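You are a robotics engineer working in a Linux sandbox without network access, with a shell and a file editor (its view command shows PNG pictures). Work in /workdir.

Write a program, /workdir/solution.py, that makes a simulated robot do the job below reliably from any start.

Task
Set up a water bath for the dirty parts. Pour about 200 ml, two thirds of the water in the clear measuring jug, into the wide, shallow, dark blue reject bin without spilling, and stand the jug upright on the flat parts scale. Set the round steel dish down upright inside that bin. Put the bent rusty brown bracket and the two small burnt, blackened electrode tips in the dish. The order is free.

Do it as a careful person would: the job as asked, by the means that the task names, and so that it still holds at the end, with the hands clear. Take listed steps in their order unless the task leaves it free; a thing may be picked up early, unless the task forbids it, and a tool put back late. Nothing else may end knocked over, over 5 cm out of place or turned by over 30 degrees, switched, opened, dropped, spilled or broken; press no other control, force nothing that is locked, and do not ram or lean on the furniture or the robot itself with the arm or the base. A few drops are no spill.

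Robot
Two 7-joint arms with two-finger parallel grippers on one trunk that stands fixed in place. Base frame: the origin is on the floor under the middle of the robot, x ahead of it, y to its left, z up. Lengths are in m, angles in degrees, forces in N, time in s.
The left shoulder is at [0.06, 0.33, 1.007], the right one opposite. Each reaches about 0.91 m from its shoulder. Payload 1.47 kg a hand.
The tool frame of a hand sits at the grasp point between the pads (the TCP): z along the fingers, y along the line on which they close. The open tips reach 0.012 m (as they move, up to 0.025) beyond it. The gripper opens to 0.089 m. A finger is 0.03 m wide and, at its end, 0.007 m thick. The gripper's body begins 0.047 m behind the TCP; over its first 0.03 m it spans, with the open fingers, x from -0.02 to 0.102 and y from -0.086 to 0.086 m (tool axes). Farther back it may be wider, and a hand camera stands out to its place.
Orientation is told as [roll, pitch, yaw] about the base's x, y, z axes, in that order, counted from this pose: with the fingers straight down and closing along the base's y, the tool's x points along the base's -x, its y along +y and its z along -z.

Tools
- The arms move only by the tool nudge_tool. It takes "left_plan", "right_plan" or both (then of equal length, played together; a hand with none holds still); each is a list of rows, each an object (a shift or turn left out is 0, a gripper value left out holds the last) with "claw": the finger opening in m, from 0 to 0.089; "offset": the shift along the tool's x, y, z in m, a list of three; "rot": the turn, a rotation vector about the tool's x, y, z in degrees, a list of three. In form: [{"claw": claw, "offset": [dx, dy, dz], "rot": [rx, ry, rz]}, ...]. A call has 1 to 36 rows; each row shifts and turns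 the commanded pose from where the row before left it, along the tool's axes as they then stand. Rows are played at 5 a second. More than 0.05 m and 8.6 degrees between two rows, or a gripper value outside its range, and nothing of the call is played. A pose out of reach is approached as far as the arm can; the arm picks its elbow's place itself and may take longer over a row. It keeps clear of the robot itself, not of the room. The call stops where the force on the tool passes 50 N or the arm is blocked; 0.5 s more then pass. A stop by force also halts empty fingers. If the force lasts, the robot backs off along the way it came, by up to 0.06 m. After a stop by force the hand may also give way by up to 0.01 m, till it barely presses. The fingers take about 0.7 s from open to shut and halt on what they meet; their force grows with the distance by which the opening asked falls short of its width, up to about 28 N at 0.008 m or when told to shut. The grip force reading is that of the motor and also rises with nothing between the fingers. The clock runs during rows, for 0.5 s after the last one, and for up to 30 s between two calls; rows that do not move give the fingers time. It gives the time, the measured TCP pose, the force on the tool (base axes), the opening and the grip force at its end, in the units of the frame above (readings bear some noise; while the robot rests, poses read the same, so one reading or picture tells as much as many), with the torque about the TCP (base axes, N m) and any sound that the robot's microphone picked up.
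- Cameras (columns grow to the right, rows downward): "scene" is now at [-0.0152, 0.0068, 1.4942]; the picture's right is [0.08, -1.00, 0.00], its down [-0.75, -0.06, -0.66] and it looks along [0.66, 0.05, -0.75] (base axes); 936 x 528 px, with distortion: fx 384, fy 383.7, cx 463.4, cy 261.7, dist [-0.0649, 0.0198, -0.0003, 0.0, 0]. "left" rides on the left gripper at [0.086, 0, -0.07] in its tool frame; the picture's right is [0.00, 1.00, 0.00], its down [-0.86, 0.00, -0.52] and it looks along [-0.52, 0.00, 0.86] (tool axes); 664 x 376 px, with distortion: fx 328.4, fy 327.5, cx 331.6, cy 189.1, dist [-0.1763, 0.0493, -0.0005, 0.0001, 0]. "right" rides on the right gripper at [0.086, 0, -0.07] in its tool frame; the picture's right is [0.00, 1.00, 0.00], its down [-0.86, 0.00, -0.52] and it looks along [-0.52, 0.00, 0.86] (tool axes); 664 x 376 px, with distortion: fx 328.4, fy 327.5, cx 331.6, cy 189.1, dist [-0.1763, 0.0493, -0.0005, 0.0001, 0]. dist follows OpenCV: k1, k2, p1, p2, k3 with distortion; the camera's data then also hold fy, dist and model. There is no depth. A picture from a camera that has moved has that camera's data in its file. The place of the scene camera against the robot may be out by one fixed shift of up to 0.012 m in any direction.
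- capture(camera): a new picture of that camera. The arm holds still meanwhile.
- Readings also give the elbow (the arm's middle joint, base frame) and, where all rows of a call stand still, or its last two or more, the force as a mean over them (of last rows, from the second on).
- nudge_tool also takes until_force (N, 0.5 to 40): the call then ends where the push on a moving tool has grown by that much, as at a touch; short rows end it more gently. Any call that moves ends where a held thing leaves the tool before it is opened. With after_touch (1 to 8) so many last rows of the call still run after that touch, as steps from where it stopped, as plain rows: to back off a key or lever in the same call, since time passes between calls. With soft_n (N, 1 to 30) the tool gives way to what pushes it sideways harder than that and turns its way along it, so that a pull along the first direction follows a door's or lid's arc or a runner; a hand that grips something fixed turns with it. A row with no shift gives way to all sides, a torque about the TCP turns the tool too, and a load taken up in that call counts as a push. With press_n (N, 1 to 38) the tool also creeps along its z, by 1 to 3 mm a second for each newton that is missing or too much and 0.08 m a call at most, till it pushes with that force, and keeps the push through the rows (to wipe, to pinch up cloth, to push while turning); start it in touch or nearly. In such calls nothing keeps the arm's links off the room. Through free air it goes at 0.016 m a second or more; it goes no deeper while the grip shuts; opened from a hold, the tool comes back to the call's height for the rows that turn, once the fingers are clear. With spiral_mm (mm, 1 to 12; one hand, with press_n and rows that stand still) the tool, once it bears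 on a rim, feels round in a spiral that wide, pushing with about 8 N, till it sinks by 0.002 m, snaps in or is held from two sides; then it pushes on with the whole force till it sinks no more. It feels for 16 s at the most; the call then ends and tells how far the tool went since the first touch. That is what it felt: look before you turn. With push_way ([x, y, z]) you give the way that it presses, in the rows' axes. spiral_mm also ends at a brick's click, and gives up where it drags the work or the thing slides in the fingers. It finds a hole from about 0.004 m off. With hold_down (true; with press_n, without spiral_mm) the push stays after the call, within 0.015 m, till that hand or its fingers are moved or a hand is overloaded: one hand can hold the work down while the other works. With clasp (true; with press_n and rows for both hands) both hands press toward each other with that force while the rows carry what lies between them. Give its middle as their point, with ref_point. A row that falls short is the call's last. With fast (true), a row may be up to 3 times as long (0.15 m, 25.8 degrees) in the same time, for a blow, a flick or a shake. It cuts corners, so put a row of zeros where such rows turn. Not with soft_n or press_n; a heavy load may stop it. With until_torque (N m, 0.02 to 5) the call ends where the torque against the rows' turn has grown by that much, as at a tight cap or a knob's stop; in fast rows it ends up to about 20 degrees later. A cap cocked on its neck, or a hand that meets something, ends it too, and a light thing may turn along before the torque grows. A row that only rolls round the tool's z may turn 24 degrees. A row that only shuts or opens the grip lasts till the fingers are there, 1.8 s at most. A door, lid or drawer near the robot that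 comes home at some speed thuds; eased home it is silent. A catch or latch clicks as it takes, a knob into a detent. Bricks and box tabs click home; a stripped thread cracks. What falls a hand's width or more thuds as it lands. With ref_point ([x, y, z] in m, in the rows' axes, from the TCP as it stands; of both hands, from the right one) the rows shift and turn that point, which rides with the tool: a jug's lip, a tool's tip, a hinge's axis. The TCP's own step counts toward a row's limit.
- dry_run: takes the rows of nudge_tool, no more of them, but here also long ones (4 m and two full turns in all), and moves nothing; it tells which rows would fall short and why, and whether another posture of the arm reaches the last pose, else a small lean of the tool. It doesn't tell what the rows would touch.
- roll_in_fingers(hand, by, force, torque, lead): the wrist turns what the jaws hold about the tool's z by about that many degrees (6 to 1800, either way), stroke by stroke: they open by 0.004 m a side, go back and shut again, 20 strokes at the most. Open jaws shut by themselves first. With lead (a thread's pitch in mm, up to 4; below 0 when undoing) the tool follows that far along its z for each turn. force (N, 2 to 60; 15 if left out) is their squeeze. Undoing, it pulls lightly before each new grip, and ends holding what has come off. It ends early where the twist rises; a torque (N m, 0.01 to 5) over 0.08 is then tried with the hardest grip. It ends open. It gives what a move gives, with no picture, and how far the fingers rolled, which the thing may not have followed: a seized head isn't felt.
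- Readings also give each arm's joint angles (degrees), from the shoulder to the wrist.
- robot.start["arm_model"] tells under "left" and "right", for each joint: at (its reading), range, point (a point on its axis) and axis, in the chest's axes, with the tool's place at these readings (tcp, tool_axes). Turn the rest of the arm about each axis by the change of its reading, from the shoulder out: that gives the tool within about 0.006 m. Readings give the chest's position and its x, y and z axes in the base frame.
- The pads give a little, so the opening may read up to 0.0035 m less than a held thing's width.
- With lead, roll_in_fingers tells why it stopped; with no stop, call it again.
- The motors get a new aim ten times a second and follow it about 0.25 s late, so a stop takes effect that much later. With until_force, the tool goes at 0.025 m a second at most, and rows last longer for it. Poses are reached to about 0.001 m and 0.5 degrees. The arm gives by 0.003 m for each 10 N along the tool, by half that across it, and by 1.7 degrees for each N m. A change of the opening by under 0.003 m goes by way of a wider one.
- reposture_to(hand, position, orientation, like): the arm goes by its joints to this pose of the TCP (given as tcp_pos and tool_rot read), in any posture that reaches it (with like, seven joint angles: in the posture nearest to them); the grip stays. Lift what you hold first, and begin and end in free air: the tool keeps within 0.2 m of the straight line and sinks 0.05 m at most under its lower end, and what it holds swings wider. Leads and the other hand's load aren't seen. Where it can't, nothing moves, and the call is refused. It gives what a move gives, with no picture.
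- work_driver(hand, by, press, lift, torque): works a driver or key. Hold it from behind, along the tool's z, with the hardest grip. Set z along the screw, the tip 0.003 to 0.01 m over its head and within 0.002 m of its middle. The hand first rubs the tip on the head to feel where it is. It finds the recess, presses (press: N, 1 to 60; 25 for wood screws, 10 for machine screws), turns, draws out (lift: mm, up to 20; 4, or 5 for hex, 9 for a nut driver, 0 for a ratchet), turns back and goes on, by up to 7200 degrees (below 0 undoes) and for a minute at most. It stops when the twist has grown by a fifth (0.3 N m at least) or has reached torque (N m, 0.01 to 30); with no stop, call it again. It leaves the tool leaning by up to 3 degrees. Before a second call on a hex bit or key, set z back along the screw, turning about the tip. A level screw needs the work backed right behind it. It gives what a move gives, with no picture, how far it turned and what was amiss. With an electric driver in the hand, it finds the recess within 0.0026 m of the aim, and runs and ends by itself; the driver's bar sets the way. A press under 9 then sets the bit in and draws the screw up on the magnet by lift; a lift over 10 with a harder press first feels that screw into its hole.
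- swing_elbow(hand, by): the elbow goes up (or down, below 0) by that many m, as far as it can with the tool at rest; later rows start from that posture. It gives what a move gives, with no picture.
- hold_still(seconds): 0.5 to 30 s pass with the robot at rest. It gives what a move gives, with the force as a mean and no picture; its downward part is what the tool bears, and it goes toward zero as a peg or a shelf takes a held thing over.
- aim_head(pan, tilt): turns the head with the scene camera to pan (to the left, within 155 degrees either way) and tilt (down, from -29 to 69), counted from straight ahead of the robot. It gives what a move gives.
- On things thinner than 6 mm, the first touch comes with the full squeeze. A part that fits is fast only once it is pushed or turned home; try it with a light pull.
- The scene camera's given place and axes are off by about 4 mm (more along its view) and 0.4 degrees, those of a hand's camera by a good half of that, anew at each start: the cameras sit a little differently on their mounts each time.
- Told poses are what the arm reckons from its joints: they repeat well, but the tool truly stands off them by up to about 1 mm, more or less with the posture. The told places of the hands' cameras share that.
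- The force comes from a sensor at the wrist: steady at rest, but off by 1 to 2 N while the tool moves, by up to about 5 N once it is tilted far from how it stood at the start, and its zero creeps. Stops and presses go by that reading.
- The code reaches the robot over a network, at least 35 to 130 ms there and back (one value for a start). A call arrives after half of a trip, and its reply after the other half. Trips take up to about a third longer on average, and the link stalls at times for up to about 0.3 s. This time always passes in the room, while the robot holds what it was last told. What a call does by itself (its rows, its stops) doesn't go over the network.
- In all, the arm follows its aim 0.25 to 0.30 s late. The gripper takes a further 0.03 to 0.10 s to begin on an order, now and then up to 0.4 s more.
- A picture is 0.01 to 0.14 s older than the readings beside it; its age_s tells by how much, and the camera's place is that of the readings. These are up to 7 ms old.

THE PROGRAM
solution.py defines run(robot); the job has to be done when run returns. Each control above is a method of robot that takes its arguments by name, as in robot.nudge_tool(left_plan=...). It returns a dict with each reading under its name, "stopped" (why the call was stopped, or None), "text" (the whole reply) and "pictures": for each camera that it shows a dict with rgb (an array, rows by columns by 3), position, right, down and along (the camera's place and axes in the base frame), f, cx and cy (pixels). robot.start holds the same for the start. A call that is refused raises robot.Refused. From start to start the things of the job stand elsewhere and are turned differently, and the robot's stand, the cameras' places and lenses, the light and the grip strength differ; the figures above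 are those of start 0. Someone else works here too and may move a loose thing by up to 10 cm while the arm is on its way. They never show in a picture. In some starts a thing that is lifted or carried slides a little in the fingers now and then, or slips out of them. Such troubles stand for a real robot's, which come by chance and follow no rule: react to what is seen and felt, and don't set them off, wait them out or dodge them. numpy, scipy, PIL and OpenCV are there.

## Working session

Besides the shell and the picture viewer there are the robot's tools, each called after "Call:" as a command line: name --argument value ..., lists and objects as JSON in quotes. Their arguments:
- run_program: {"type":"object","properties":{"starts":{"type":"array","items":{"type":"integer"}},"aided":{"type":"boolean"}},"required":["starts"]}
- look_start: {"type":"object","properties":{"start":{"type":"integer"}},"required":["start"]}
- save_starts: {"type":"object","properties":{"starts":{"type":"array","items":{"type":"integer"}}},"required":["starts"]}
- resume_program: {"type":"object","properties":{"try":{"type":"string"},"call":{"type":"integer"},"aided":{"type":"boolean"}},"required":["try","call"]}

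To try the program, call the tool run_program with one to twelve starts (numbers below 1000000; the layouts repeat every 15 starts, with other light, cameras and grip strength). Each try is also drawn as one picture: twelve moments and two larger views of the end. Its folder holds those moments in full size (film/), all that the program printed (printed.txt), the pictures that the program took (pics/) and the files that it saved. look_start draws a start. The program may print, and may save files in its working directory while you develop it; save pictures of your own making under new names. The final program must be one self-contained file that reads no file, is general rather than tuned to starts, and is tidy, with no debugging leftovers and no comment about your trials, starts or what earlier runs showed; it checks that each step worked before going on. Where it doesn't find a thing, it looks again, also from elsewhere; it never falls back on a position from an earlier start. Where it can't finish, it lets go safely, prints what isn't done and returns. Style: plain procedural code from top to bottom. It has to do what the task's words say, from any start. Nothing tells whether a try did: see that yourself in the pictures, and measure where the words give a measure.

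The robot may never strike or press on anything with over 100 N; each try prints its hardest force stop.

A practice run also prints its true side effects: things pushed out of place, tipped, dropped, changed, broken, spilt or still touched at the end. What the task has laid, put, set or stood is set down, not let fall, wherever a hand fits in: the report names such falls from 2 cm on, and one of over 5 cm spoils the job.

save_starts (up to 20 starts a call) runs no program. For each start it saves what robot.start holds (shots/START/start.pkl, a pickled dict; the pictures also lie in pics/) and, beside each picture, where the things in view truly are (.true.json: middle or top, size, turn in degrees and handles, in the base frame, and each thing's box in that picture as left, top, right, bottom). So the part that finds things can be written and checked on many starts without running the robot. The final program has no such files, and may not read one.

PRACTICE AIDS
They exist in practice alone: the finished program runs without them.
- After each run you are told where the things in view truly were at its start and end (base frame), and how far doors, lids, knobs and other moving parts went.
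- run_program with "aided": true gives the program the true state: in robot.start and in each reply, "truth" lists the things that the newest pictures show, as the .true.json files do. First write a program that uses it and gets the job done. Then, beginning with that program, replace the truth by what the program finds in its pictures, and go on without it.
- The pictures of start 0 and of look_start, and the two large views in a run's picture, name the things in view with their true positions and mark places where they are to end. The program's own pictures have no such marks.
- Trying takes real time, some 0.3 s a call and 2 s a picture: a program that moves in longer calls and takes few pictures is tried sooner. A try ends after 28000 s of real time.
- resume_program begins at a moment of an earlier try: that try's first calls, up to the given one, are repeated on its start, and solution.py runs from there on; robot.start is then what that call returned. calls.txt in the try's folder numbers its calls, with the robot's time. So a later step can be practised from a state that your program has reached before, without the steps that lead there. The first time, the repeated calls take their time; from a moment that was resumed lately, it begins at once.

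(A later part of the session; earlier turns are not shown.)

```bash
cd /workdir && sed -n 420,900p solution.py
```

```text
            wall = DISH_FOOT + (DISH_RIM - DISH_FOOT) * np.minimum(z / DISH_HEIGHT, 1)
            distance = np.maximum(np.abs(np.hypot(x, y) - wall) - 0.001, z - DISH_HEIGHT)
        elif thing.kind == "jug":
            handle = np.maximum(np.abs(x - 0.075) - 0.028, np.abs(y) - 0.012)
            distance = np.maximum(np.minimum(np.hypot(x, y) - JUG_RIM, handle), z - JUG_HEIGHT)
        elif thing.kind == "scale":
            distance = np.max([np.abs(x) - SCALE_HALF[0], np.abs(y) - SCALE_HALF[1], z - SCALE_HEIGHT], 0)
        elif thing.kind == "tip":
            distance = np.maximum(np.hypot(x, y) - PART_SIZE["tip"][0] / 2, z - PART_SIZE["tip"][2])
        else:
            length, width, height = PART_SIZE["bracket"]
            top = np.where(np.abs(x) < BRACKET_HAT / 2 + 0.003, height, 0.007) if thing.askew is None else width
            distance = np.max([np.abs(x) - length / 2, np.abs(y) - width / 2, z - top], 0)
        least = np.minimum(least, distance.min(-1))
    return least


def crowding(room, wanted):
    """The cost of having less room than wanted; it is 3 where no room is left."""
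    return 3 * np.maximum(0, 1 - room / wanted) ** 2


def shunned(bot, pose):
    """The cost of a pose that is like one that has been tried before."""
    return 2 * sum(unlike(pose, other) < 0.03 for other in bot.tried)


def cheapest(options, finish, most=80):
    """Picks from options (cost, ...) the one that is cheapest once finish has added its dearer costs."""
    least, best = 20, None
    for cost, *option in sorted(options, key=lambda option: option[0])[:most]:
        if cost >= least - 0.05:
            break
        extra, result = finish(*option)
        if cost + extra < least:
            least, best = cost + extra, result
    return (np.inf, None) if best is None else (least, best)


def chosen(plan, aim):
    if plan[1] is None:
        raise Trouble(f"there is no way to {aim}")
    return plan[1]



# ---------------------------------------------------------------- pictures

CELL = 0.01
SPACE = np.moveaxis(np.mgrid[-0.3:1.15:CELL, -1.2:1.2:CELL, BENCH + CELL / 2:BENCH + CLUTTER_HEIGHT:CELL], 0, -1)


def project(view, points):
    """The pixels of points, and how many pixels a metre makes there (NaN behind the camera)."""
    local = ((points - view.position) @ view.axes).astype(np.float32)
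    depth = np.where(local[..., 2:] > 0.02, local[..., 2:], np.nan)
    flat = local[..., :2] / depth
    square = np.minimum(flat[..., :1] ** 2 + flat[..., 1:] ** 2, 4)
    bent = flat * (1 + square * (view.lens[0] + square * view.lens[1]))
    return bent * view.focal + view.centre, view.focal[0] / depth


def sample(image, pixels):
    """The image's values at rows of pixels; NaN outside it."""
    return cv2.remap(image, np.nan_to_num(pixels, nan=-9), None, cv2.INTER_LINEAR, borderValue=np.nan)


def robot_mask(bot, view, shape):
    """The pixels that the arms, the fingers and a carried dish cover."""
    mask, ball = np.zeros(shape, np.uint8), np.vstack([ring(np.sqrt(1 - z * z), z, 12) for z in np.linspace(-1, 1, 7)])
    bodies = []
    for hand in HANDS:
        tool, corners = tool_pose(bot, hand), backbone(bot.arms[hand], joints(bot, hand))
        finger = finger_points(finger_gap(bot, hand))
        bodies += [np.vstack([a + 0.055 * ball, b + 0.055 * ball]) for a, b in zip(corners, corners[1:])]
        bodies += [apply(tool, finger), apply(tool, finger * (1, -1, 1))]
    if bot.load and bot.load.name == "dish":
        dish = np.vstack([ring(DISH_RIM + 0.005, DISH_HEIGHT), ring(DISH_FOOT + 0.005, 0)])
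        bodies.append(apply(held_pose(bot), dish))
    for body in bodies:
        pixels = project(view, body)[0]
        pixels = np.clip(pixels[np.isfinite(pixels[:, 0])], -9000, 9000).astype(np.int32)
        if len(pixels):
            cv2.fillConvexPoly(mask, cv2.convexHull(pixels), 1)
    return cv2.dilate(mask, np.ones((9, 9), np.uint8)) > 0


def develop(bot, camera, picture):
    """Turns a picture into maps of its lightness and its tints, all measured against the bench's."""
    view = SimpleNamespace(position=np.array(picture["position"]), lens=np.float32(picture["dist"]), found={},
                           axes=np.column_stack([picture["right"], picture["down"], picture["along"]]),
                           focal=np.float32([picture["f"], picture["fy"]]),
                           centre=np.float32([picture["cx"], picture["cy"]]))
    rgb = cv2.GaussianBlur(np.float32(picture["rgb"]), (0, 0), 0.7)
    logs = np.log(rgb + 8)
    light, tint = logs.mean(2), logs[..., [0, 2]] - logs[..., [1]]
    view.hidden = robot_mask(bot, view, light.shape)
    plain = (np.abs(tint).max(2) < 0.25) & (rgb.max(2) < 240) & ~view.hidden
    plain &= light >= np.percentile(light[plain], 40)
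    bot.casts[camera].append(np.median(tint[plain], 0))
    tint = (tint - np.median(bot.casts[camera], 0)) * np.clip((252 - rgb.max(2, keepdims=True)) / 12, 0, 1)
    view.light, view.red, view.blue = light - np.median(light[plain]), tint[..., 0], tint[..., 1]
    bench = (np.abs(view.red) < 0.04) & (np.abs(view.blue - 0.015) < 0.04) & (view.light > -0.7) & ~view.hidden
    view.bench = np.float32(cv2.erode(cv2.medianBlur(np.uint8(bench), 5), np.ones((7, 7), np.uint8)))
    return view


def carve(bot, view):
    """Strikes off the space over the bench that a picture shows to be free, with bare bench or the bin behind it.

    What is left counts as clutter where it stands on the bench or juts out from something that does."""
    backdrop = view.bench + cv2.erode(np.float32((view.blue - view.red > 0.2) & ~view.hidden), np.ones((7, 7)))
    free = sample(backdrop, project(view, SPACE.reshape(len(SPACE), -1, 3))[0]) > 0.5
    bot.unseen &= ~free.reshape(bot.unseen.shape)
    footed = np.logical_and.accumulate(bot.unseen, axis=2)
    bot.clutter = bot.unseen & maximum_filter(footed, (7, 7, 3))


def look(bot, camera):
    view = develop(bot, camera, bot.robot.capture(camera=camera)["pictures"][camera])
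    carve(bot, view)
    bot.views = bot.views[:3] + bot.views[3:][-40:] + [view]
    return view


def clutter(bot, points):
    """The cost of the points that may lie in something other than the known things. Over the dish there is none."""
    cells = np.round((points - SPACE[0, 0, 0]) / CELL).astype(int)
    inside = np.all((cells >= 0) & (cells < bot.clutter.shape), 1)
    if "dish" in bot.things:
        inside &= np.hypot(*(points[:, :2] - bot.things["dish"].place[:2]).T) > DISH_RIM + 0.025
    hits = points[inside][bot.clutter[tuple(cells[inside].T)]]
    return min(4, 0.4 * np.sqrt(np.sum(clearance(bot.things.values(), hits[:, None]) > 0.025)))


# ---------------------------------------------------------------- finding things

CUES = {
    "light": lambda view: view.light / 0.06,
    "dark": lambda view: -view.light / 0.35,
    "blue": lambda view: np.clip(view.blue - view.red - 0.16, -0.08, 0.14) / 0.07,
    "rust": lambda view: np.clip(view.red - np.abs(view.blue + 0.6 * view.red) - 0.14, -0.07, 0.12) / 0.07,
    "copper": lambda view: np.clip(view.red, 0.04, 0.25) / 0.05,
    "steel": lambda view: np.clip(-view.blue, -0.01, 0.04) / 0.025,
    "water": lambda view: np.clip(-view.red - np.abs(view.blue - 0.01) / 2, 0.005, 0.06) / 0.025,
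    "display": lambda view: np.clip(-np.maximum(view.red, view.blue), 0.015, 0.06) / 0.02,
    "plastic": lambda view: -view.red / 0.012,
    "print": lambda view: view.red / 0.015,
    "bare": lambda view: 3 * view.bench - 1,
}


def path(corners, step):
    """Points along a polyline."""
    corners = np.array(corners, float)
    pieces = [np.linspace(a, b, int(np.ceil(np.linalg.norm(b - a) / step)), endpoint=False)
              for a, b in zip(corners, corners[1:])]
    return np.vstack(pieces + [corners[-1:]])


def oblong(half_x, half_y, height, step):
    return path([(x * half_x, y * half_y, height) for x, y in ((1, -1), (1, 1), (-1, 1), (-1, -1), (1, -1))], step)


def circle(radius, height, count=36):
    return ring(radius, height, count)[np.r_[:count, 0]]


def graduation(height):
    radius = JUG_FOOT + (JUG_RIM - JUG_FOOT) * height / JUG_HEIGHT
    return np.array([(*(radius * heading(angle)), height) for angle in np.linspace(-112, -76, 9)])


def shape(step, yaws, least, *lines):
    """A thing's looks: the steps of its search, the least scores that count (from afar, close up) and its lines.

    A line is (weight, style, cue, points). The style tells what the cue does there: an "edge" changes
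    across the line, a "step" falls from the inside of a loop outwards, a "fill" is high on the line,
    and a number stands for a ridge of that width."""
    return SimpleNamespace(step=step, yaws=np.array(yaws, float), least=least, lines=lines)


def jug_shape(millilitres):
    level = 0.003 + millilitres / 8300
    return shape(0.012, [0], (0.3, 0.33),
                 (2, "step", "water", circle(0.05 + level / 20, level)), (1, "step", "water", circle(0.048, 0.003)),
                 (1, "edge", "light", circle(0.05 + level / 20, level)), (1, "step", "plastic", circle(0.061, 0.142)))


SHAPES = {
    "bin": shape(0.024, range(0, 180, 12), (0.52, 0.55),
                 (2, "step", "blue", oblong(0.176, 0.116, 0.094, 0.02)),
                 (1, "fill", "blue", oblong(0.161, 0.101, 0.085, 0.025)),
                 (1, "fill", "blue", oblong(0.153, 0.093, 0.02, 0.025)),
                 (1, "edge", "light", oblong(0.162, 0.102, BIN_HEIGHT, 0.025)),
                 (1, "edge", "light", oblong(*BIN_BASE, BIN_FLOOR, 0.025))),
    "scale": shape(0.016, range(0, 360, 12), (0.5, 0.38),
                   (2, "edge", "light", oblong(0.109, 0.084, SCALE_HEIGHT, 0.025)),
                   (1, "step", "steel", oblong(0.109, 0.084, SCALE_HEIGHT, 0.04)),
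                   (1, "step", "display", oblong(0.012, 0.029, SCALE_HEIGHT, 0.015) + SCALE_DISPLAY),
                   (1, "step", "dark", circle(0.008, SCALE_HEIGHT, 8) + SCALE_BUTTON)),
    "dish": shape(0.008, [0], (0.42, 0.46),
                  (2, "edge", "light", circle(DISH_RIM, DISH_HEIGHT)), (1, "step", "steel", circle(0.075, DISH_HEIGHT)),
                  (1, "edge", "light", circle(0.0625, 0.009))),
    "bracket": shape(0.01, range(0, 180, 20), (0.15, 0.38),
                     (2, "step", "rust", oblong(0.045, 0.022, 0.002, 0.012)),
                     (1, "step", "rust", oblong(BRACKET_HAT / 2, 0.022, 0.022, 0.016)),
                     (1, "fill", "rust", oblong(0.034, 0.011, 0.012, 0.012))),
    "tip": shape(0.004, [0], (0.22, 0.34),
                 (2, "step", "dark", circle(0.009, 0.018, 12)), (1, "edge", "light", circle(0.009, 0.018, 12)),
                 (1, "step", "dark", circle(0.008, 0.001, 12)), (1, "step", "copper", circle(0.008, 0.001, 12)),
                 (2, "fill", "bare", circle(0.032, 0.009, 16))),
}
# Once the bracket has been handled it may lie any way up, so a poorer likeness has to do.
HANDLED_BRACKET = shape(0.01, range(0, 180, 20), (0.1, 0.13), *SHAPES["bracket"].lines)
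LAID_TIP = shape(0.003, [0], (0.48, 0.48),
                 (1, "step", "dark", circle(0.009, 0.018, 16)), (2, "edge", "light", circle(0.009, 0.018, 16)))
HANDLE = shape(0, range(0, 360, 4), (0.2, 0.2),
               (2, 0.034, "plastic", path([(0.066, 0, 0.13), (0.092, 0, 0.118), (0.095, 0, 0.035)], 0.006)),
               *[(0.5, 0.012, "print", graduation(height)) for height in (0.0645, 0.093, 0.119)])


def line_response(image, style, pixels, scale, blur):
    """How well the image shows each piece of a line, from -1 to 1; NaN where it is out of sight."""
    middle, along = (pixels[:, 1:] + pixels[:, :-1]) / 2, pixels[:, 1:] - pixels[:, :-1]
    if style == "fill":
        return np.tanh(sample(image, middle))
    width = blur if isinstance(style, str) else style / 2
    along *= np.maximum(scale[:, 1:] * width, 1.5) / (np.hypot(along[..., :1], along[..., 1:]) + 1e-6)
    outward = along[..., ::-1] * np.float32([-1, 1])
    inner, outer = sample(image, middle - outward), sample(image, middle + outward)
    if style == "step":
        return np.tanh(inner - outer)
    if style == "edge":
        across, lengthwise = (inner - outer) ** 2, (sample(image, middle + along) - sample(image, middle - along)) ** 2
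        return (across - lengthwise) / (across + lengthwise + 1)
    centre = sample(image, middle)
    return np.tanh(np.maximum(0, centre - np.maximum(inner, outer)))


def match(views, looks, poses, blur):
    """How well the pictures show a thing at each of these poses, give or take blur."""
    total, seen = np.zeros((2, len(poses)))
    for view, (weight, style, cue, points) in product(views, looks.lines):
        distance = np.median(np.linalg.norm(poses[:, :3, 3] - view.position, axis=1))
        image = cv2.GaussianBlur(np.float32(CUES[cue](view)), (0, 0), max(0.5, blur * view.focal[0] / distance / 2))
        image[view.hidden] = np.nan
        for first in range(0, len(poses), 10000):
            some = slice(first, first + 10000)
            placed = points @ poses[some, :3, :3].transpose(0, 2, 1) + poses[some, None, :3, 3]
            response = line_response(image, style, *project(view, placed), blur)
            total[some] += weight * np.nan_to_num(response).mean(1)
            seen[some] += weight * np.isfinite(response).mean(1)
    whole = len(views) * sum(line[0] for line in looks.lines)
    return total / (0.6 * seen + 0.4 * whole)


def standing_all(places, height):
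    poses = np.tile(shift(z=BENCH + height), (len(places), 1, 1))
    poses[:, :2, 0], poses[:, :2, 1] = heading(places[:, 2]).T, heading(places[:, 2] + 90).T
    poses[:, :2, 3] = places[:, :2]
    return poses


def search(views, looks, spots, height=0.0, count=4):
    """Tries a thing on all spots and refines the best fits. Gives them as (score, place), best first."""
    places = np.column_stack([np.repeat(spots, len(looks.yaws), 0), np.tile(looks.yaws, len(spots))])
    scores, starts = match(views, looks, standing_all(places, height), 0.7 * looks.step), []
    for _ in range(count):
        starts.append(places[scores.argmax()])
        x, y, yaw = (places - starts[-1]).T
        scores[(np.hypot(x, y) < 3 * looks.step) & (np.abs(wrap(yaw)) < 135)] = -1
    places, step = np.array(starts), looks.step
    turns = np.linspace(-1, 1, 5) * np.diff(looks.yaws[:2]) / step if len(looks.yaws) > 1 else [0]
    nudges = np.array(list(product(np.linspace(-1, 1, 5), np.linspace(-1, 1, 5), turns)))
    while step > 0.0012:
        trials = places[:, None] + nudges * step
        step /= 2
        scores = match(views, looks, standing_all(trials.reshape(-1, 3), height), max(step, 0.002)).reshape(count, -1)
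        places = trials[range(count), scores.argmax(1)]
    return sorted(zip(scores.max(1), places), key=lambda fit: -fit[0])


def spots_around(centre, radius, step):
    row = step * np.arange(-(radius // step), radius // step + 1)
    spots = np.array(np.meshgrid(row, row)).reshape(2, -1).T
    return spots[np.hypot(*spots.T) <= radius] + centre[:2]


def spots_in_view(bot, view, step):
    """The spots within the arms' reach that a picture takes in."""
    spots = spots_around(np.zeros(2), REACH + 0.4, step)
    reach = np.min([np.hypot(*(spots - arm.shoulder[:2]).T) for arm in bot.arms.values()], 0)
    pixels = project(view, np.insert(spots, 2, BENCH, 1))[0]
    inside = np.all((pixels > 0) & (pixels < view.light.shape[::-1]), 1)
    return spots[inside & (reach < REACH) & (reach > 0.25) & (spots[:, 0] > -0.2)]


def tip_doubt(view, place, height):
    """How far a fit falls short of a small dark thing that stands by itself and has some copper in it."""
    middle, scale = project(view, apply(standing(place, height), [0, 0, 0.009]))
    disc = np.float32(middle + scale * spots_around(np.zeros(2), 0.013, 0.001)[None])
    rays = np.float32([middle + scale * ring(radius, 0, 24)[:, :2] for radius in np.arange(0.012, 0.027, 0.002)])
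    around, red = np.nan_to_num(sample(view.light, rays), nan=-1), sample(view.red, disc)
    ground = max(np.percentile(around, 70), -0.6)
    alone = np.any((around > ground - 0.25) & (sample(view.red, rays) < 0.08), 0).mean()
    dark = np.mean(sample(view.light, disc) < ground - 0.4)
    copper = np.nan_to_num(np.minimum(red, 2.2 * red + sample(view.blue, disc))).max()
    return 1 - alone + (dark < 0.22) + np.interp(copper, (0.07, 0.14), (0.42, 0))


def rust_patches(views, pose):
    """Cuts out of each picture how rusty it is around a pose, as (view, the patch's corner, the patch).

    What the robot or the bin may hide counts neither for nor against."""
    patches = []
    for view in views:
        middle, scale = project(view, pose[:3, 3])
        rust = cv2.morphologyEx(np.float32(np.clip(CUES["rust"](view), -1, 1)), cv2.MORPH_CLOSE, np.ones((5, 5)))
        row = np.arange(-int(0.08 * scale[0]), int(0.08 * scale[0]))
        pixels = np.float32(np.dstack(np.meshgrid(row, row)) + middle)
        rust[view.hidden | (CUES["blue"](view) > 0)] = 0
        patches.append((view, pixels[0, 0], np.nan_to_num(sample(rust, pixels))))
    return patches


def overlap(patches, pose):
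    """How well the bracket, with its middle at this pose, covers the rust and nothing else; 1 at best."""
    corners, shares = apply(pose, [(x, y, z) for x, z in BRACKET_PROFILE for y in (-0.022, 0.022)]), []
    for view, corner, rust in patches:
        pixels, mask = np.int32(16 * (project(view, corners)[0] - corner)), np.zeros(rust.shape, np.uint8)
        for k in range(0, len(corners) - 2, 2):
            cv2.fillConvexPoly(mask, pixels[[k, k + 1, k + 3, k + 2]], 1, shift=4)
        shares.append(rust[mask > 0].sum() / (rust[rust > 0].sum() + 1))
    return np.mean(shares)


def fit_bracket(views, near):
    """Fits the bracket to the pictures near a pose, whichever way it lies. Gives the overlap and its middle's pose."""
    def climb(pose, moves):
        while True:
            trials = [pose] + [pose @ step for step in moves]
            scores = [overlap(patches, trial) for trial in trials]
            if np.argmax(scores) == 0:
                return scores[0], pose
            pose = trials[np.argmax(scores)]

    patches, offsets = rust_patches(views, near), block((-0.05, 0.05), (-0.05, 0.05), (0, 0.03), 0.003)
    misses = [project(view, apply(near, offsets))[0] - corner - center_of_mass(np.maximum(rust.T, 1e-6))
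              for view, corner, rust in patches]
    middle = near @ shift(*offsets[np.square(misses).sum((0, 2)).argmin()])
    fits = [(0, middle @ turn("z", yaw) @ turn("x", roll)) for yaw in range(0, 180, 30) for roll in range(0, 360, 90)]
    for size, count in zip((1, 0.5, 0.25, 0.12, 0.06), (24, 12, 4, 2, 2)):
        moves = [shift(*(0.012 * size * sign * axis)) for axis in np.eye(3) for sign in (-1, 1)]
        moves += [turn(axis, 20 * size * sign) for axis in "xyz" for sign in (-1, 1)]
        fits = sorted((climb(pose, moves) for _, pose in fits[:count]), key=lambda fit: -fit[0])
    return fits[0]


def read_display(view, scale):
    """The three digits that the scale shows, as a number; None if they cannot be made out."""
    def sharpened(image, blur):
        return cv2.GaussianBlur(image, (0, 0), blur) - cv2.GaussianBlur(image, (0, 0), 4)

    x, y = np.mgrid[0.073:0.101:0.0005, -0.032:0.032:0.0005]
    pixels = project(view, apply(standing(scale.place), np.dstack([x, y, np.full_like(x, SCALE_HEIGHT)])))[0]
    display, fits = sharpened(np.nan_to_num(sample(np.float32(view.light), pixels)), 0.5), []
    for digit in "0123456789":
        glyph = Image.new("L", (66, 74), 255)
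        ImageDraw.Draw(glyph).text((33, 37), digit, 0, ImageFont.load_default(39), anchor="mm")
        fits.append(cv2.matchTemplate(display, sharpened(np.float32(glyph), 2)[21:54, 22:44], cv2.TM_CCOEFF_NORMED))
    cells = np.array([np.array(fits)[:, :, left:left + 30].reshape(10, -1) for left in (0, 23, 46)])
    best = cells[:, :, cells.max(1).sum(0).argmax()]
    return int(best.argmax(1) @ (100, 10, 1)) if best[:2].max(1).min() > 0.62 else None


# ---------------------------------------------------------------- keeping track of things

def support(bot, kind, place):
    """What a thing of this kind stands in or on at this place, and how high above the bench that is."""
    dish, tub, scale = (bot.things.get(name) for name in ("dish", "bin", "scale"))
    if dish and kind in PART_SIZE and apart(place, dish.place) < IN_DISH[kind]:
        return "dish", dish.height + DISH_FLOOR
    for thing, half, height in (tub, BIN_BASE, BIN_FLOOR), (scale, SCALE_HALF, SCALE_HEIGHT):
        if thing and kind not in ("bin", "scale"):
            if np.all(np.abs((np.linalg.inv(standing(thing.place)) @ standing(place))[:2, 3]) < half):
                return thing.kind, height
    return "bench", 0.0


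def note(bot, name, place, askew=None):
    """Notes where a thing stands, and its middle's pose if it lies askew. What is in it or on it goes along."""
    thing = bot.things.setdefault(name, SimpleNamespace(kind=KINDS[name], place=place))
    change = standing(place) @ np.linalg.inv(standing(thing.place))
    thing.place, thing.askew = np.array(place), askew
    thing.on, thing.height = support(bot, thing.kind, place)
    for other, rider in bot.things.items():
        if rider.on == name:
            askew = None if rider.askew is None else change @ rider.askew
            note(bot, other, place_of(change @ standing(rider.place)), askew)


def footing(thing):
    """The pose of a thing's underside. Of a bracket that lies askew, this is the side that faces down the most."""
    if thing.askew is None:
        return standing(thing.place, thing.height)
    roll = max(range(0, 360, 90), key=lambda roll: (thing.askew @ turn("x", roll))[2, 2])
    return thing.askew @ turn("x", roll) @ shift(z=-PART_SIZE["bracket"][1 if roll % 180 else 2] / 2)


def looks_of(bot, kind, on="bench"):
    if kind == "jug":
        return jug_shape(bot.water)
    if kind == "bracket" and kind in bot.handled:
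        return HANDLED_BRACKET
    return LAID_TIP if kind == "tip" and on == "dish" else SHAPES[kind]


def is_twin(bot, name, place, radius):
    """Whether the other thing of the same kind is known to be about there."""
    return any(other != name and thing.kind == KINDS[name] and apart(place, thing.place) < radius
               for other, thing in bot.things.items())


def doubted(fits, view, height):
    """Fits of a tip, marked down as far as they could be something else, best first."""
    return sorted(((score - tip_doubt(view, place, height), place) for score, place in fits), key=lambda fit: -fit[0])


def refind(bot, name, views, radius=0.13, lenience=0.0):
    """Fits a known thing to the pictures within radius of its place. Gives whether it was seen."""
    thing = bot.things[name]
    if thing.askew is not None:
        return overlap(rust_patches(views, thing.askew), thing.askew) > 0.5
    for _ in range(2):
        looks, height = looks_of(bot, thing.kind, thing.on), thing.height
        fits = search(views, looks, spots_around(thing.place, radius, looks.step), height, 6)
        if looks is SHAPES["tip"] and radius > 0.04:
            fits = doubted(fits, views[-1], height)
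        fits = [(score, place) for score, place in fits if score > looks.least[1] - lenience
                and apart(place, thing.place) < radius + 0.005 and not is_twin(bot, name, place, 0.012)]
        if not fits:
            return False
        _, place = max(fits, key=lambda fit: fit[0] - apart(fit[1], thing.place) / 2)
        period = 360 if thing.kind == "scale" else 180
        turned = wrap(place[2] - thing.place[2], period) if len(looks.yaws) > 1 else 0
        note(bot, name, np.r_[place[:2], thing.place[2] + turned])
        if thing.height == height:
            break
    return True


def places_in_dish(bot, kind, view, count):
    """Up to count places where a picture shows a part of this kind in the dish.

    Fits of a tip are marked down on the bracket, whose corners look much like one."""
    dish, looks, places = bot.things["dish"], LAID_TIP if kind == "tip" else SHAPES[kind], []
    height = dish.height + DISH_FLOOR
    rivals = [thing for thing in obstacles(bot) if thing.kind == "bracket" and kind == "tip"]
    fits = [(score - 0.25 * (clearance(rivals, standing(place, height)[None, :3, 3]) < 0.004), place)
            for score, place in search([view], looks, spots_around(dish.place, 0.056, looks.step), height, 12)]
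    for score, place in sorted(fits, key=lambda fit: -fit[0]):
        if score > looks.least[1] and all(apart(place, other) > 0.014 for other in places):
            places.append(place)
    return [place for place in places[:count] if support(bot, kind, place)[0] == "dish"]


def sightings(bot, name, views):
    """The places where the pictures seem to show the thing, picture by picture, as (score, place)."""
    kind, looks = KINDS[name], looks_of(bot, KINDS[name])
    for view in views:
        if kind not in view.found:
            spots = spots_in_view(bot, view, looks.step)
            fits = search([view], looks, spots, 0, 10) if len(spots) else []
            fits = doubted(fits, view, 0) if kind == "tip" else fits
            view.found[kind] = [(score, place) for score, place in fits if score > looks.least[0]]
        yield from (fit for fit in view.found[kind] if not is_twin(bot, name, fit[1], 0.03))


def view_from(bot, hand, place, height, distance, slant, side=0):
    """Takes a picture of a point from this far, slanting from the upright and to one side if it can."""
```

```bash
cd /workdir && sed -n 900,1230p solution.py
```

```text
    """Takes a picture of a point from this far, slanting from the upright and to one side if it can."""
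    arm, body = bot.arms[hand], hand_points(OPEN)
    outward = bearing(np.asarray(place[:2]) - arm.shoulder[:2])
    screens, options = [thing for thing in obstacles(bot) if apart(thing.place, place) > 0.1], []
    for tilt, share, farther in product(range(slant - 20, slant + 31, 5), (1, 0.5, 0) if side else (1,), (1, 1.3, 1.7)):
        camera = standing((*place[:2], outward + side * share), height) @ pointing(tilt) @ shift(z=-distance * farther)
        pose = camera @ turn("y", 31) @ shift(-0.086, 0, 0.07)
        sight = apply(camera, block((0, 0), (0, 0), (0, distance * farther), 0.015))
        options.append((abs(tilt - slant) / 15 + (1 - share) * abs(side) / 30 + 5 * (farther - 1) + stretch(arm, pose)
                        + crowding(clearance(screens, sight), 0.02) / 2
                        + crowding(clearance(obstacles(bot), apply(pose, body)), 0.04), pose))

    def finish(pose):
        cost = follow(bot, hand, descent(bot, hand, pose))[1]
        return cost + clutter(bot, apply(pose, body)) + shunned(bot, pose), pose

    bot.tried.append(chosen(cheapest(options, finish), "get a close view"))
    travel(bot, hand, bot.tried[-1], OPEN)
    bot.tried.pop()
    return look(bot, hand)


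def look_around(bot):
    """Pictures of the whole bench from the head, with the arms out of the way."""
    for hand in HANDS:
        park(bot, hand)
    for pan in (-25, 15, 50):
        bot.now = bot.robot.aim_head(pan=pan, tilt=42)
        yield look(bot, "scene")


def look_closer(bot):
    """Pictures of the bench from the hands, which also show what the arms and the bin hide from the head."""
    for hand, angle in (("left", 70), ("left", 35), ("left", 0), ("right", 0), ("right", -35), ("right", -70)):
        spot = bot.arms[hand].shoulder[:2] + 0.6 * heading(angle)
        yield view_from(bot, take_hand(bot, spot), spot, 0, 0.45, 25)


def survey(bot):
    views = list(look_around(bot))
    for name in KINDS:
        fits = list(sightings(bot, name, views))
        if fits:
            note(bot, name, max(fits, key=lambda fit: fit[0])[1])


def find_tilt(bot, hand):
    """Finds from three sides whether the bracket lies askew. Gives False if what lies there is something else."""
    part, views = bot.things["bracket"], bot.views[-1:]
    views += [view_from(bot, hand, part.place, *CLOSE_VIEW["bracket"], side) for side in (50, -50)]
    flat = standing(part.place, part.height + PART_SIZE["bracket"][2] / 2)
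    score, pose = fit_bracket(views, flat)
    if score > overlap(rust_patches(views, flat), flat) + 0.12:
        note(bot, "bracket", place_of(pose), pose)
    return score > 0.45


def close_in(bot, name, partners):
    """Looks closely at where a thing is thought to be and follows it up. Gives the hand that saw it, or None."""
    thing, sides = bot.things[name], [0, 60]
    for _ in range(5):
        place = thing.place
        hand = take_hand(bot, place, *(bot.things[other].place for other in partners if other in bot.things))
        if not sides or apart(place, bot.arms[hand].shoulder) > REACH + 0.1:
            return None
        try:
            if not refind(bot, name, [view_from(bot, hand, place, *CLOSE_VIEW[thing.kind], sides[0])]):
                del sides[0]
            elif apart(place, thing.place) < 0.035:
                sure = looks_of(bot, thing.kind) is not HANDLED_BRACKET or find_tilt(bot, hand)
                return hand if sure else None
        except Trouble:
            del sides[0]


def locate(bot, name, *partners):
    """Gets a close look at a thing, searching for it if need be.

    It looks with the hand that is best placed for the thing and its partners, and gives that hand."""
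    known, tried = [(1, bot.things[name].place)] if name in bot.things else [], []
    for _, place in chain(known, sightings(bot, name, chain(bot.views[::-1], look_around(bot), look_closer(bot)))):
        if all(apart(place, other) > 0.03 for other in tried):
            tried.append(place)
            note(bot, name, place)
            hand = close_in(bot, name, partners)
            if hand:
                return hand
            del bot.things[name]
    raise Missing(f"the {name} is nowhere to be seen")


def find_handle(bot, hand):
    """Finds which way the jug faces, from its handle and its graduation, seen from several sides."""
    jug, views = bot.things["jug"], bot.views[-1:]
    for side in (45, -45, 80, -80):
        views.append(view_from(bot, hand, jug.place, *CLOSE_VIEW["jug"], side))
        before = jug.place
        if not refind(bot, "jug", views[-1:]) or apart(before, jug.place) > 0.015:
            raise Trouble("the jug is no longer where it was")
        refind(bot, "jug", views, 0.015)
        places = np.column_stack([np.tile(jug.place[:2], (len(HANDLE.yaws), 1)), HANDLE.yaws])
        scores = match(views, HANDLE, standing_all(places, jug.height), 0.003)
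        rivals = scores[np.abs(wrap(HANDLE.yaws - HANDLE.yaws[scores.argmax()])) > 25]
        if len(views) > 2 and scores.max() > max(HANDLE.least[1], 1.4 * rivals.max()):
            return note(bot, "jug", places[scores.argmax()])
    raise Trouble("the jug's handle cannot be made out")


def check_bin(bot):
    """Looks with the head whether the bin is still in its place. The same doubt is not raised twice."""
    before = bot.things["bin"].place
    bot.now = bot.robot.aim_head(pan=bearing(before), tilt=42)
    views = [look(bot, "scene")]
    seen = refind(bot, "bin", views, lenience=0.15) or refind(bot, "bin", views, 0.015, lenience=0.3)
    sighted = standing(bot.things["bin"].place)
    doubtful = not seen or unlike(standing(before), sighted) > 0.032
    if doubtful and all(unlike(sighted, doubt) > 0.015 for doubt in bot.doubts):
        bot.doubts.append(sighted)
        raise Trouble("the bin seems to have been moved")
    note(bot, "bin", before)


# ---------------------------------------------------------------- taking and setting down

def approach(bot, hand, pose):
    """The empty hand's way to a grip, by way of the place for the last look."""
    return descent(bot, hand, shift(z=HOVER) @ pose) + [pose]


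def grasp(bot, hand, name, grip, opening, gaps, slide=0.0):
    """Takes a thing with the tool at grip (in the thing's frame), after a last look from just above it.

    The last stretch, slide, goes along the fingers; gaps are the bounds of the opening with a good hold."""
    thing = bot.things[name]
    planned = thing.place
    bot.tried.append(footing(thing) @ grip)
    travel(bot, hand, shift(z=HOVER) @ bot.tried[-1], opening)
    for _ in range(3):
        before = thing.place
        seen = refind(bot, name, [look(bot, hand)], 0.03, 0.05)
        if not seen or unlike(standing(planned), standing(thing.place)) > 0.025:
            raise Trouble(f"the {name} is no longer where it was")
        if apart(before, thing.place) < 0.004:
            break
        bot.now = bot.robot.hold_still(seconds=1)
    pose = footing(thing) @ grip
    entry = pose @ shift(z=-slide)
    bot.handled.add(name)
    move(bot, hand, [shift(z=0.06 - slide) @ entry, entry, pose], touch=4)
    if unlike(tool_pose(bot, hand), pose) < 0.007:
        set_fingers(bot, hand, 0.0)
        if gaps[0] < finger_gap(bot, hand) < gaps[1]:
            grip = np.linalg.inv(footing(thing)) @ tool_pose(bot, hand)
            bot.load = SimpleNamespace(name=name, hand=hand, grip=grip, opening=opening, slide=slide, trail=[pose])
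            return
        set_fingers(bot, hand, opening)
    move(bot, hand, [shift(z=0.06 - slide) @ entry], speed=0.06)
    raise Trouble(f"the fingers got no hold of the {name}")


def danger(bot, name, poses, points):
    """The cost of what the points of a carried thing come near to as it passes through the poses."""
    passed = np.vstack([apply(pose, points) for pose in poses])
    return 4 * crowding(clearance(obstacles(bot, name), passed), 0.02) + clutter(bot, passed) / 2


def plan_carry(bot, hand, name, start, goal, yaw, points):
    """Picks the lowest safe way from start to goal, turning by yaw. Gives the cost and (poses, whether all is free)."""
    def finish(height):
        first, last = (lifted(bot, hand, pose, max(0, BENCH + height - apply(pose, points)[:, 2].min()))
                       for pose in (start, goal))
        way = [first, *swept(first, last, yaw), *swept(last, goal, 0)]
        cost = danger(bot, name, way, points)
        return cost, ([shift(z=min(0.05, first[2, 3] - start[2, 3])) @ start, *way], cost < 0.3)

    return cheapest([(15 * (height - CARRY_HEIGHTS[0]), height) for height in CARRY_HEIGHTS], finish)


def kept_low(bot, poses, points):
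    """A carry with its first stretch brought down close to the bench, as far as nothing is near there."""
    low = (shift(z=BENCH + CARRY_HEIGHTS[0] - apply(pose, points)[:, 2].min()) @ pose for pose in poses[:-1])
    low = list(takewhile(lambda pose: danger(bot, bot.load.name, [pose], points) < 0.1, low))
    return low + poses[max(0, len(low) - 1):]


def carry(bot, poses, free, speed):
    """Takes the tool with its load through the poses; it feels its way unless that is known to be free."""
    move_freely(bot, bot.load.hand, poses, speed=speed, spin=30, touch=None if free else 10)


def held_pose(bot):
    return tool_pose(bot, bot.load.hand) @ np.linalg.inv(bot.load.grip)


def check_hold(bot):
    if finger_gap(bot, bot.load.hand) < 0.001:
        raise Trouble(f"the {bot.load.name} has slipped out of the fingers")


def release(bot):
    """Opens the fingers a little, notes where the thing now stands and draws the hand away."""
    load, hand = bot.load, bot.load.hand
    note(bot, load.name, place_of(held_pose(bot)))
    bot.load = None
    set_fingers(bot, hand, min(OPEN, finger_gap(bot, hand) + RELEASE[KINDS[load.name]]))
    back = tool_pose(bot, hand) @ shift(z=-load.slide)
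    move(bot, hand, [back, shift(z=HOVER) @ back], speed=0.06)


def set_down(bot, goal):
    """Lowers what is held until it touches down, which has to be about at the tool's pose goal, and lets go."""
    hand = bot.load.hand
    check_hold(bot)
    move_freely(bot, hand, [shift(z=tool_pose(bot, hand)[2, 3] - goal[2, 3]) @ goal], speed=0.1)
    mark = len(bot.load.trail)
    for _ in range(2):
        move(bot, hand, [shift(z=-0.008) @ goal], speed=0.025, touch=3)
        check_hold(bot)
        if tool_pose(bot, hand)[2, 3] - goal[2, 3] < 0.021:
            return release(bot)
    del bot.load.trail[mark:]
    bot.tried.append(goal)
    raise Trouble(f"something is in the way under the {bot.load.name}")


def let_go(bot):
    """Takes what is still held back the way it came, and sets it down where it stood."""
    if not bot.load:
        return
    hand, (home, *trail) = bot.load.hand, bot.load.trail
    bot.now = bot.robot.hold_still(seconds=1)
    if finger_gap(bot, hand) > 0.001:
        way = [shift(z=max(0, home[2, 3] + 0.025 - pose[2, 3])) @ pose for pose in trail[::-1]]
        if not way or move(bot, hand, way, speed=0.1, spin=20):
            move(bot, hand, [shift(z=-0.008) @ home], speed=0.025, touch=3)
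        elif finger_gap(bot, hand) > 0.001:
            move(bot, hand, [shift(z=-0.3) @ tool_pose(bot, hand)], speed=0.025, touch=3)
    release(bot)


# ---------------------------------------------------------------- the water

def is_poured(bot):
    return bot.water <= LEFT_ML + SPARE_ML


def rim_grip(radius, height, slope, around, side, lean):
    """The tool's pose, in a vessel's frame, for pinching its wall."""
    return turn("z", around) @ shift(radius, 0, height) @ turn("y", slope) @ turn("z", 90 * side) @ pointing(lean)


def tipping(spot, skew, tilts):
    """The jug's poses at these tilts as it pours over a spot in the bin, turned by skew from square to the wall."""
    outs, heights = (np.interp(tilts, TIPPING[0], values) for values in TIPPING[1:])
    return [spot @ shift(out, 0, height) @ turn("z", skew) @ turn("y", -tilt) @ shift(JUG_LIP, 0, -JUG_HEIGHT)
            for tilt, out, height in zip(tilts, outs, heights)]


def pouring_ways(bot, hand, start):
    """The ways to take the jug from its pose to beside the bin and tip it there, as (cost, spot, skew, carry)."""
    ways = []
    for (x, y, wall), skew in product(POUR_SPOTS, range(-45, 46, 15)):
        spot = standing(bot.things["bin"].place) @ shift(x, y) @ turn("z", wall)
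        poses = tipping(spot, skew, np.linspace(0, POUR_TILT, 9))
        cost = (skew / 60) ** 2 + 2 * apart(start[:, 3], poses[0][:, 3]) + danger(bot, "jug", poses, outline("jug"))
        short = wrap(place_of(poses[0])[2] - place_of(start)[2])
        for yaw in (yaw for yaw in (short, short - 360 * np.sign(short)) if abs(yaw) < 240 and cost < 8):
            carrying, plan = plan_carry(bot, hand, "jug", start, poses[0], yaw, outline("jug"))
            ways += [(cost + carrying + abs(yaw) / 300, spot, skew, plan)] if plan else []
    return ways


def plan_pour(bot, hand, ways, grip, angles):
    """Picks one of the ways that suits the arm. Gives the cost and (spot, skew, carry, joint angles beside the bin)."""
    def reach(spot, skew):
        return max(stretch(bot.arms[hand], pose @ grip) for pose in tipping(spot, skew, (0, POUR_TILT)))

    def finish(spot, skew, plan):
        ready, carrying = follow(bot, hand, [pose @ grip for pose in plan[0][::2]], angles)
        if ready is None:
            return np.inf, None
        poses = [pose @ grip for pose in tipping(spot, skew, np.linspace(0, POUR_TILT, 6))]
        cost = max(carrying, follow(bot, hand, poses, ready)[1]) + danger(bot, "jug", poses, hand_points(0.01))
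        return cost, (spot, skew, plan, ready)

    return cheapest([(cost + reach(*way[:2]), *way) for cost, *way in ways], finish, 25)


def plan_stand(bot, hand, start, grip, angles):
    """Picks the way the jug faces on the scale. Gives the cost and (its pose there, the carry to just above it)."""
    middle, options = apply(standing(bot.things["scale"].place), SCALE_PAN), []
    for yaw in range(-220, 221, 20):
        goal = standing((*middle[:2], place_of(start)[2] + yaw), SCALE_HEIGHT)
        options.append((abs(yaw) / 300 + stretch(bot.arms[hand], goal @ grip), goal, yaw))

    def finish(goal, yaw):
        cost, plan = plan_carry(bot, hand, "jug", start, shift(z=0.035) @ goal, yaw, outline("jug"))
        if plan is None:
            return np.inf, None
        return cost + follow(bot, hand, [pose @ grip for pose in plan[0][::2] + [goal]], angles)[1], (goal, plan)

    return cheapest(options, finish, 10)


def plan_jug_grip(bot, hand):
    """Picks a pinch on the jug's rim for what is left to do. After pouring, the scale may be left to a new grip."""
    jug, fingers = bot.things["jug"], hand_points(JUG_OPENING)
    base = standing(jug.place, jug.height)
    ways, options = [] if is_poured(bot) else pouring_ways(bot, hand, base), []
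    for around, side, lean in product((-90, -70, -50, 50, 70, 90), (-1, 1), (-15, 0, 15, 30)):
        grip = rim_grip(JUG_RIM - 0.003, JUG_HEIGHT - (0.026 if lean < 20 else 0.02), 4, around, side, lean)
        room = clearance(obstacles(bot, "jug"), apply(base @ grip, fingers))
        options.append((abs(lean) / 100 + 0.5 * (side * around > 0) + crowding(room, 0.02) + shunned(bot, base @ grip)
                        + stretch(bot.arms[hand], shift(z=HOVER) @ base @ grip), grip))

    def finish(grip):
        angles, taking = follow(bot, hand, approach(bot, hand, base @ grip))
        if angles is None:
            return np.inf, None
        if is_poured(bot):
            return taking + plan_stand(bot, hand, base, grip, angles)[0], grip
        pouring, plan = plan_pour(bot, hand, ways, grip, angles)
        if plan is None:
            return np.inf, None
        spot, skew, _, ready = plan
        onward = plan_stand(bot, hand, *tipping(spot, skew, [0]), grip, ready)[0]
        return taking + pouring + min(REGRIP_COST, onward), grip

    return cheapest(options, finish, 48)
```

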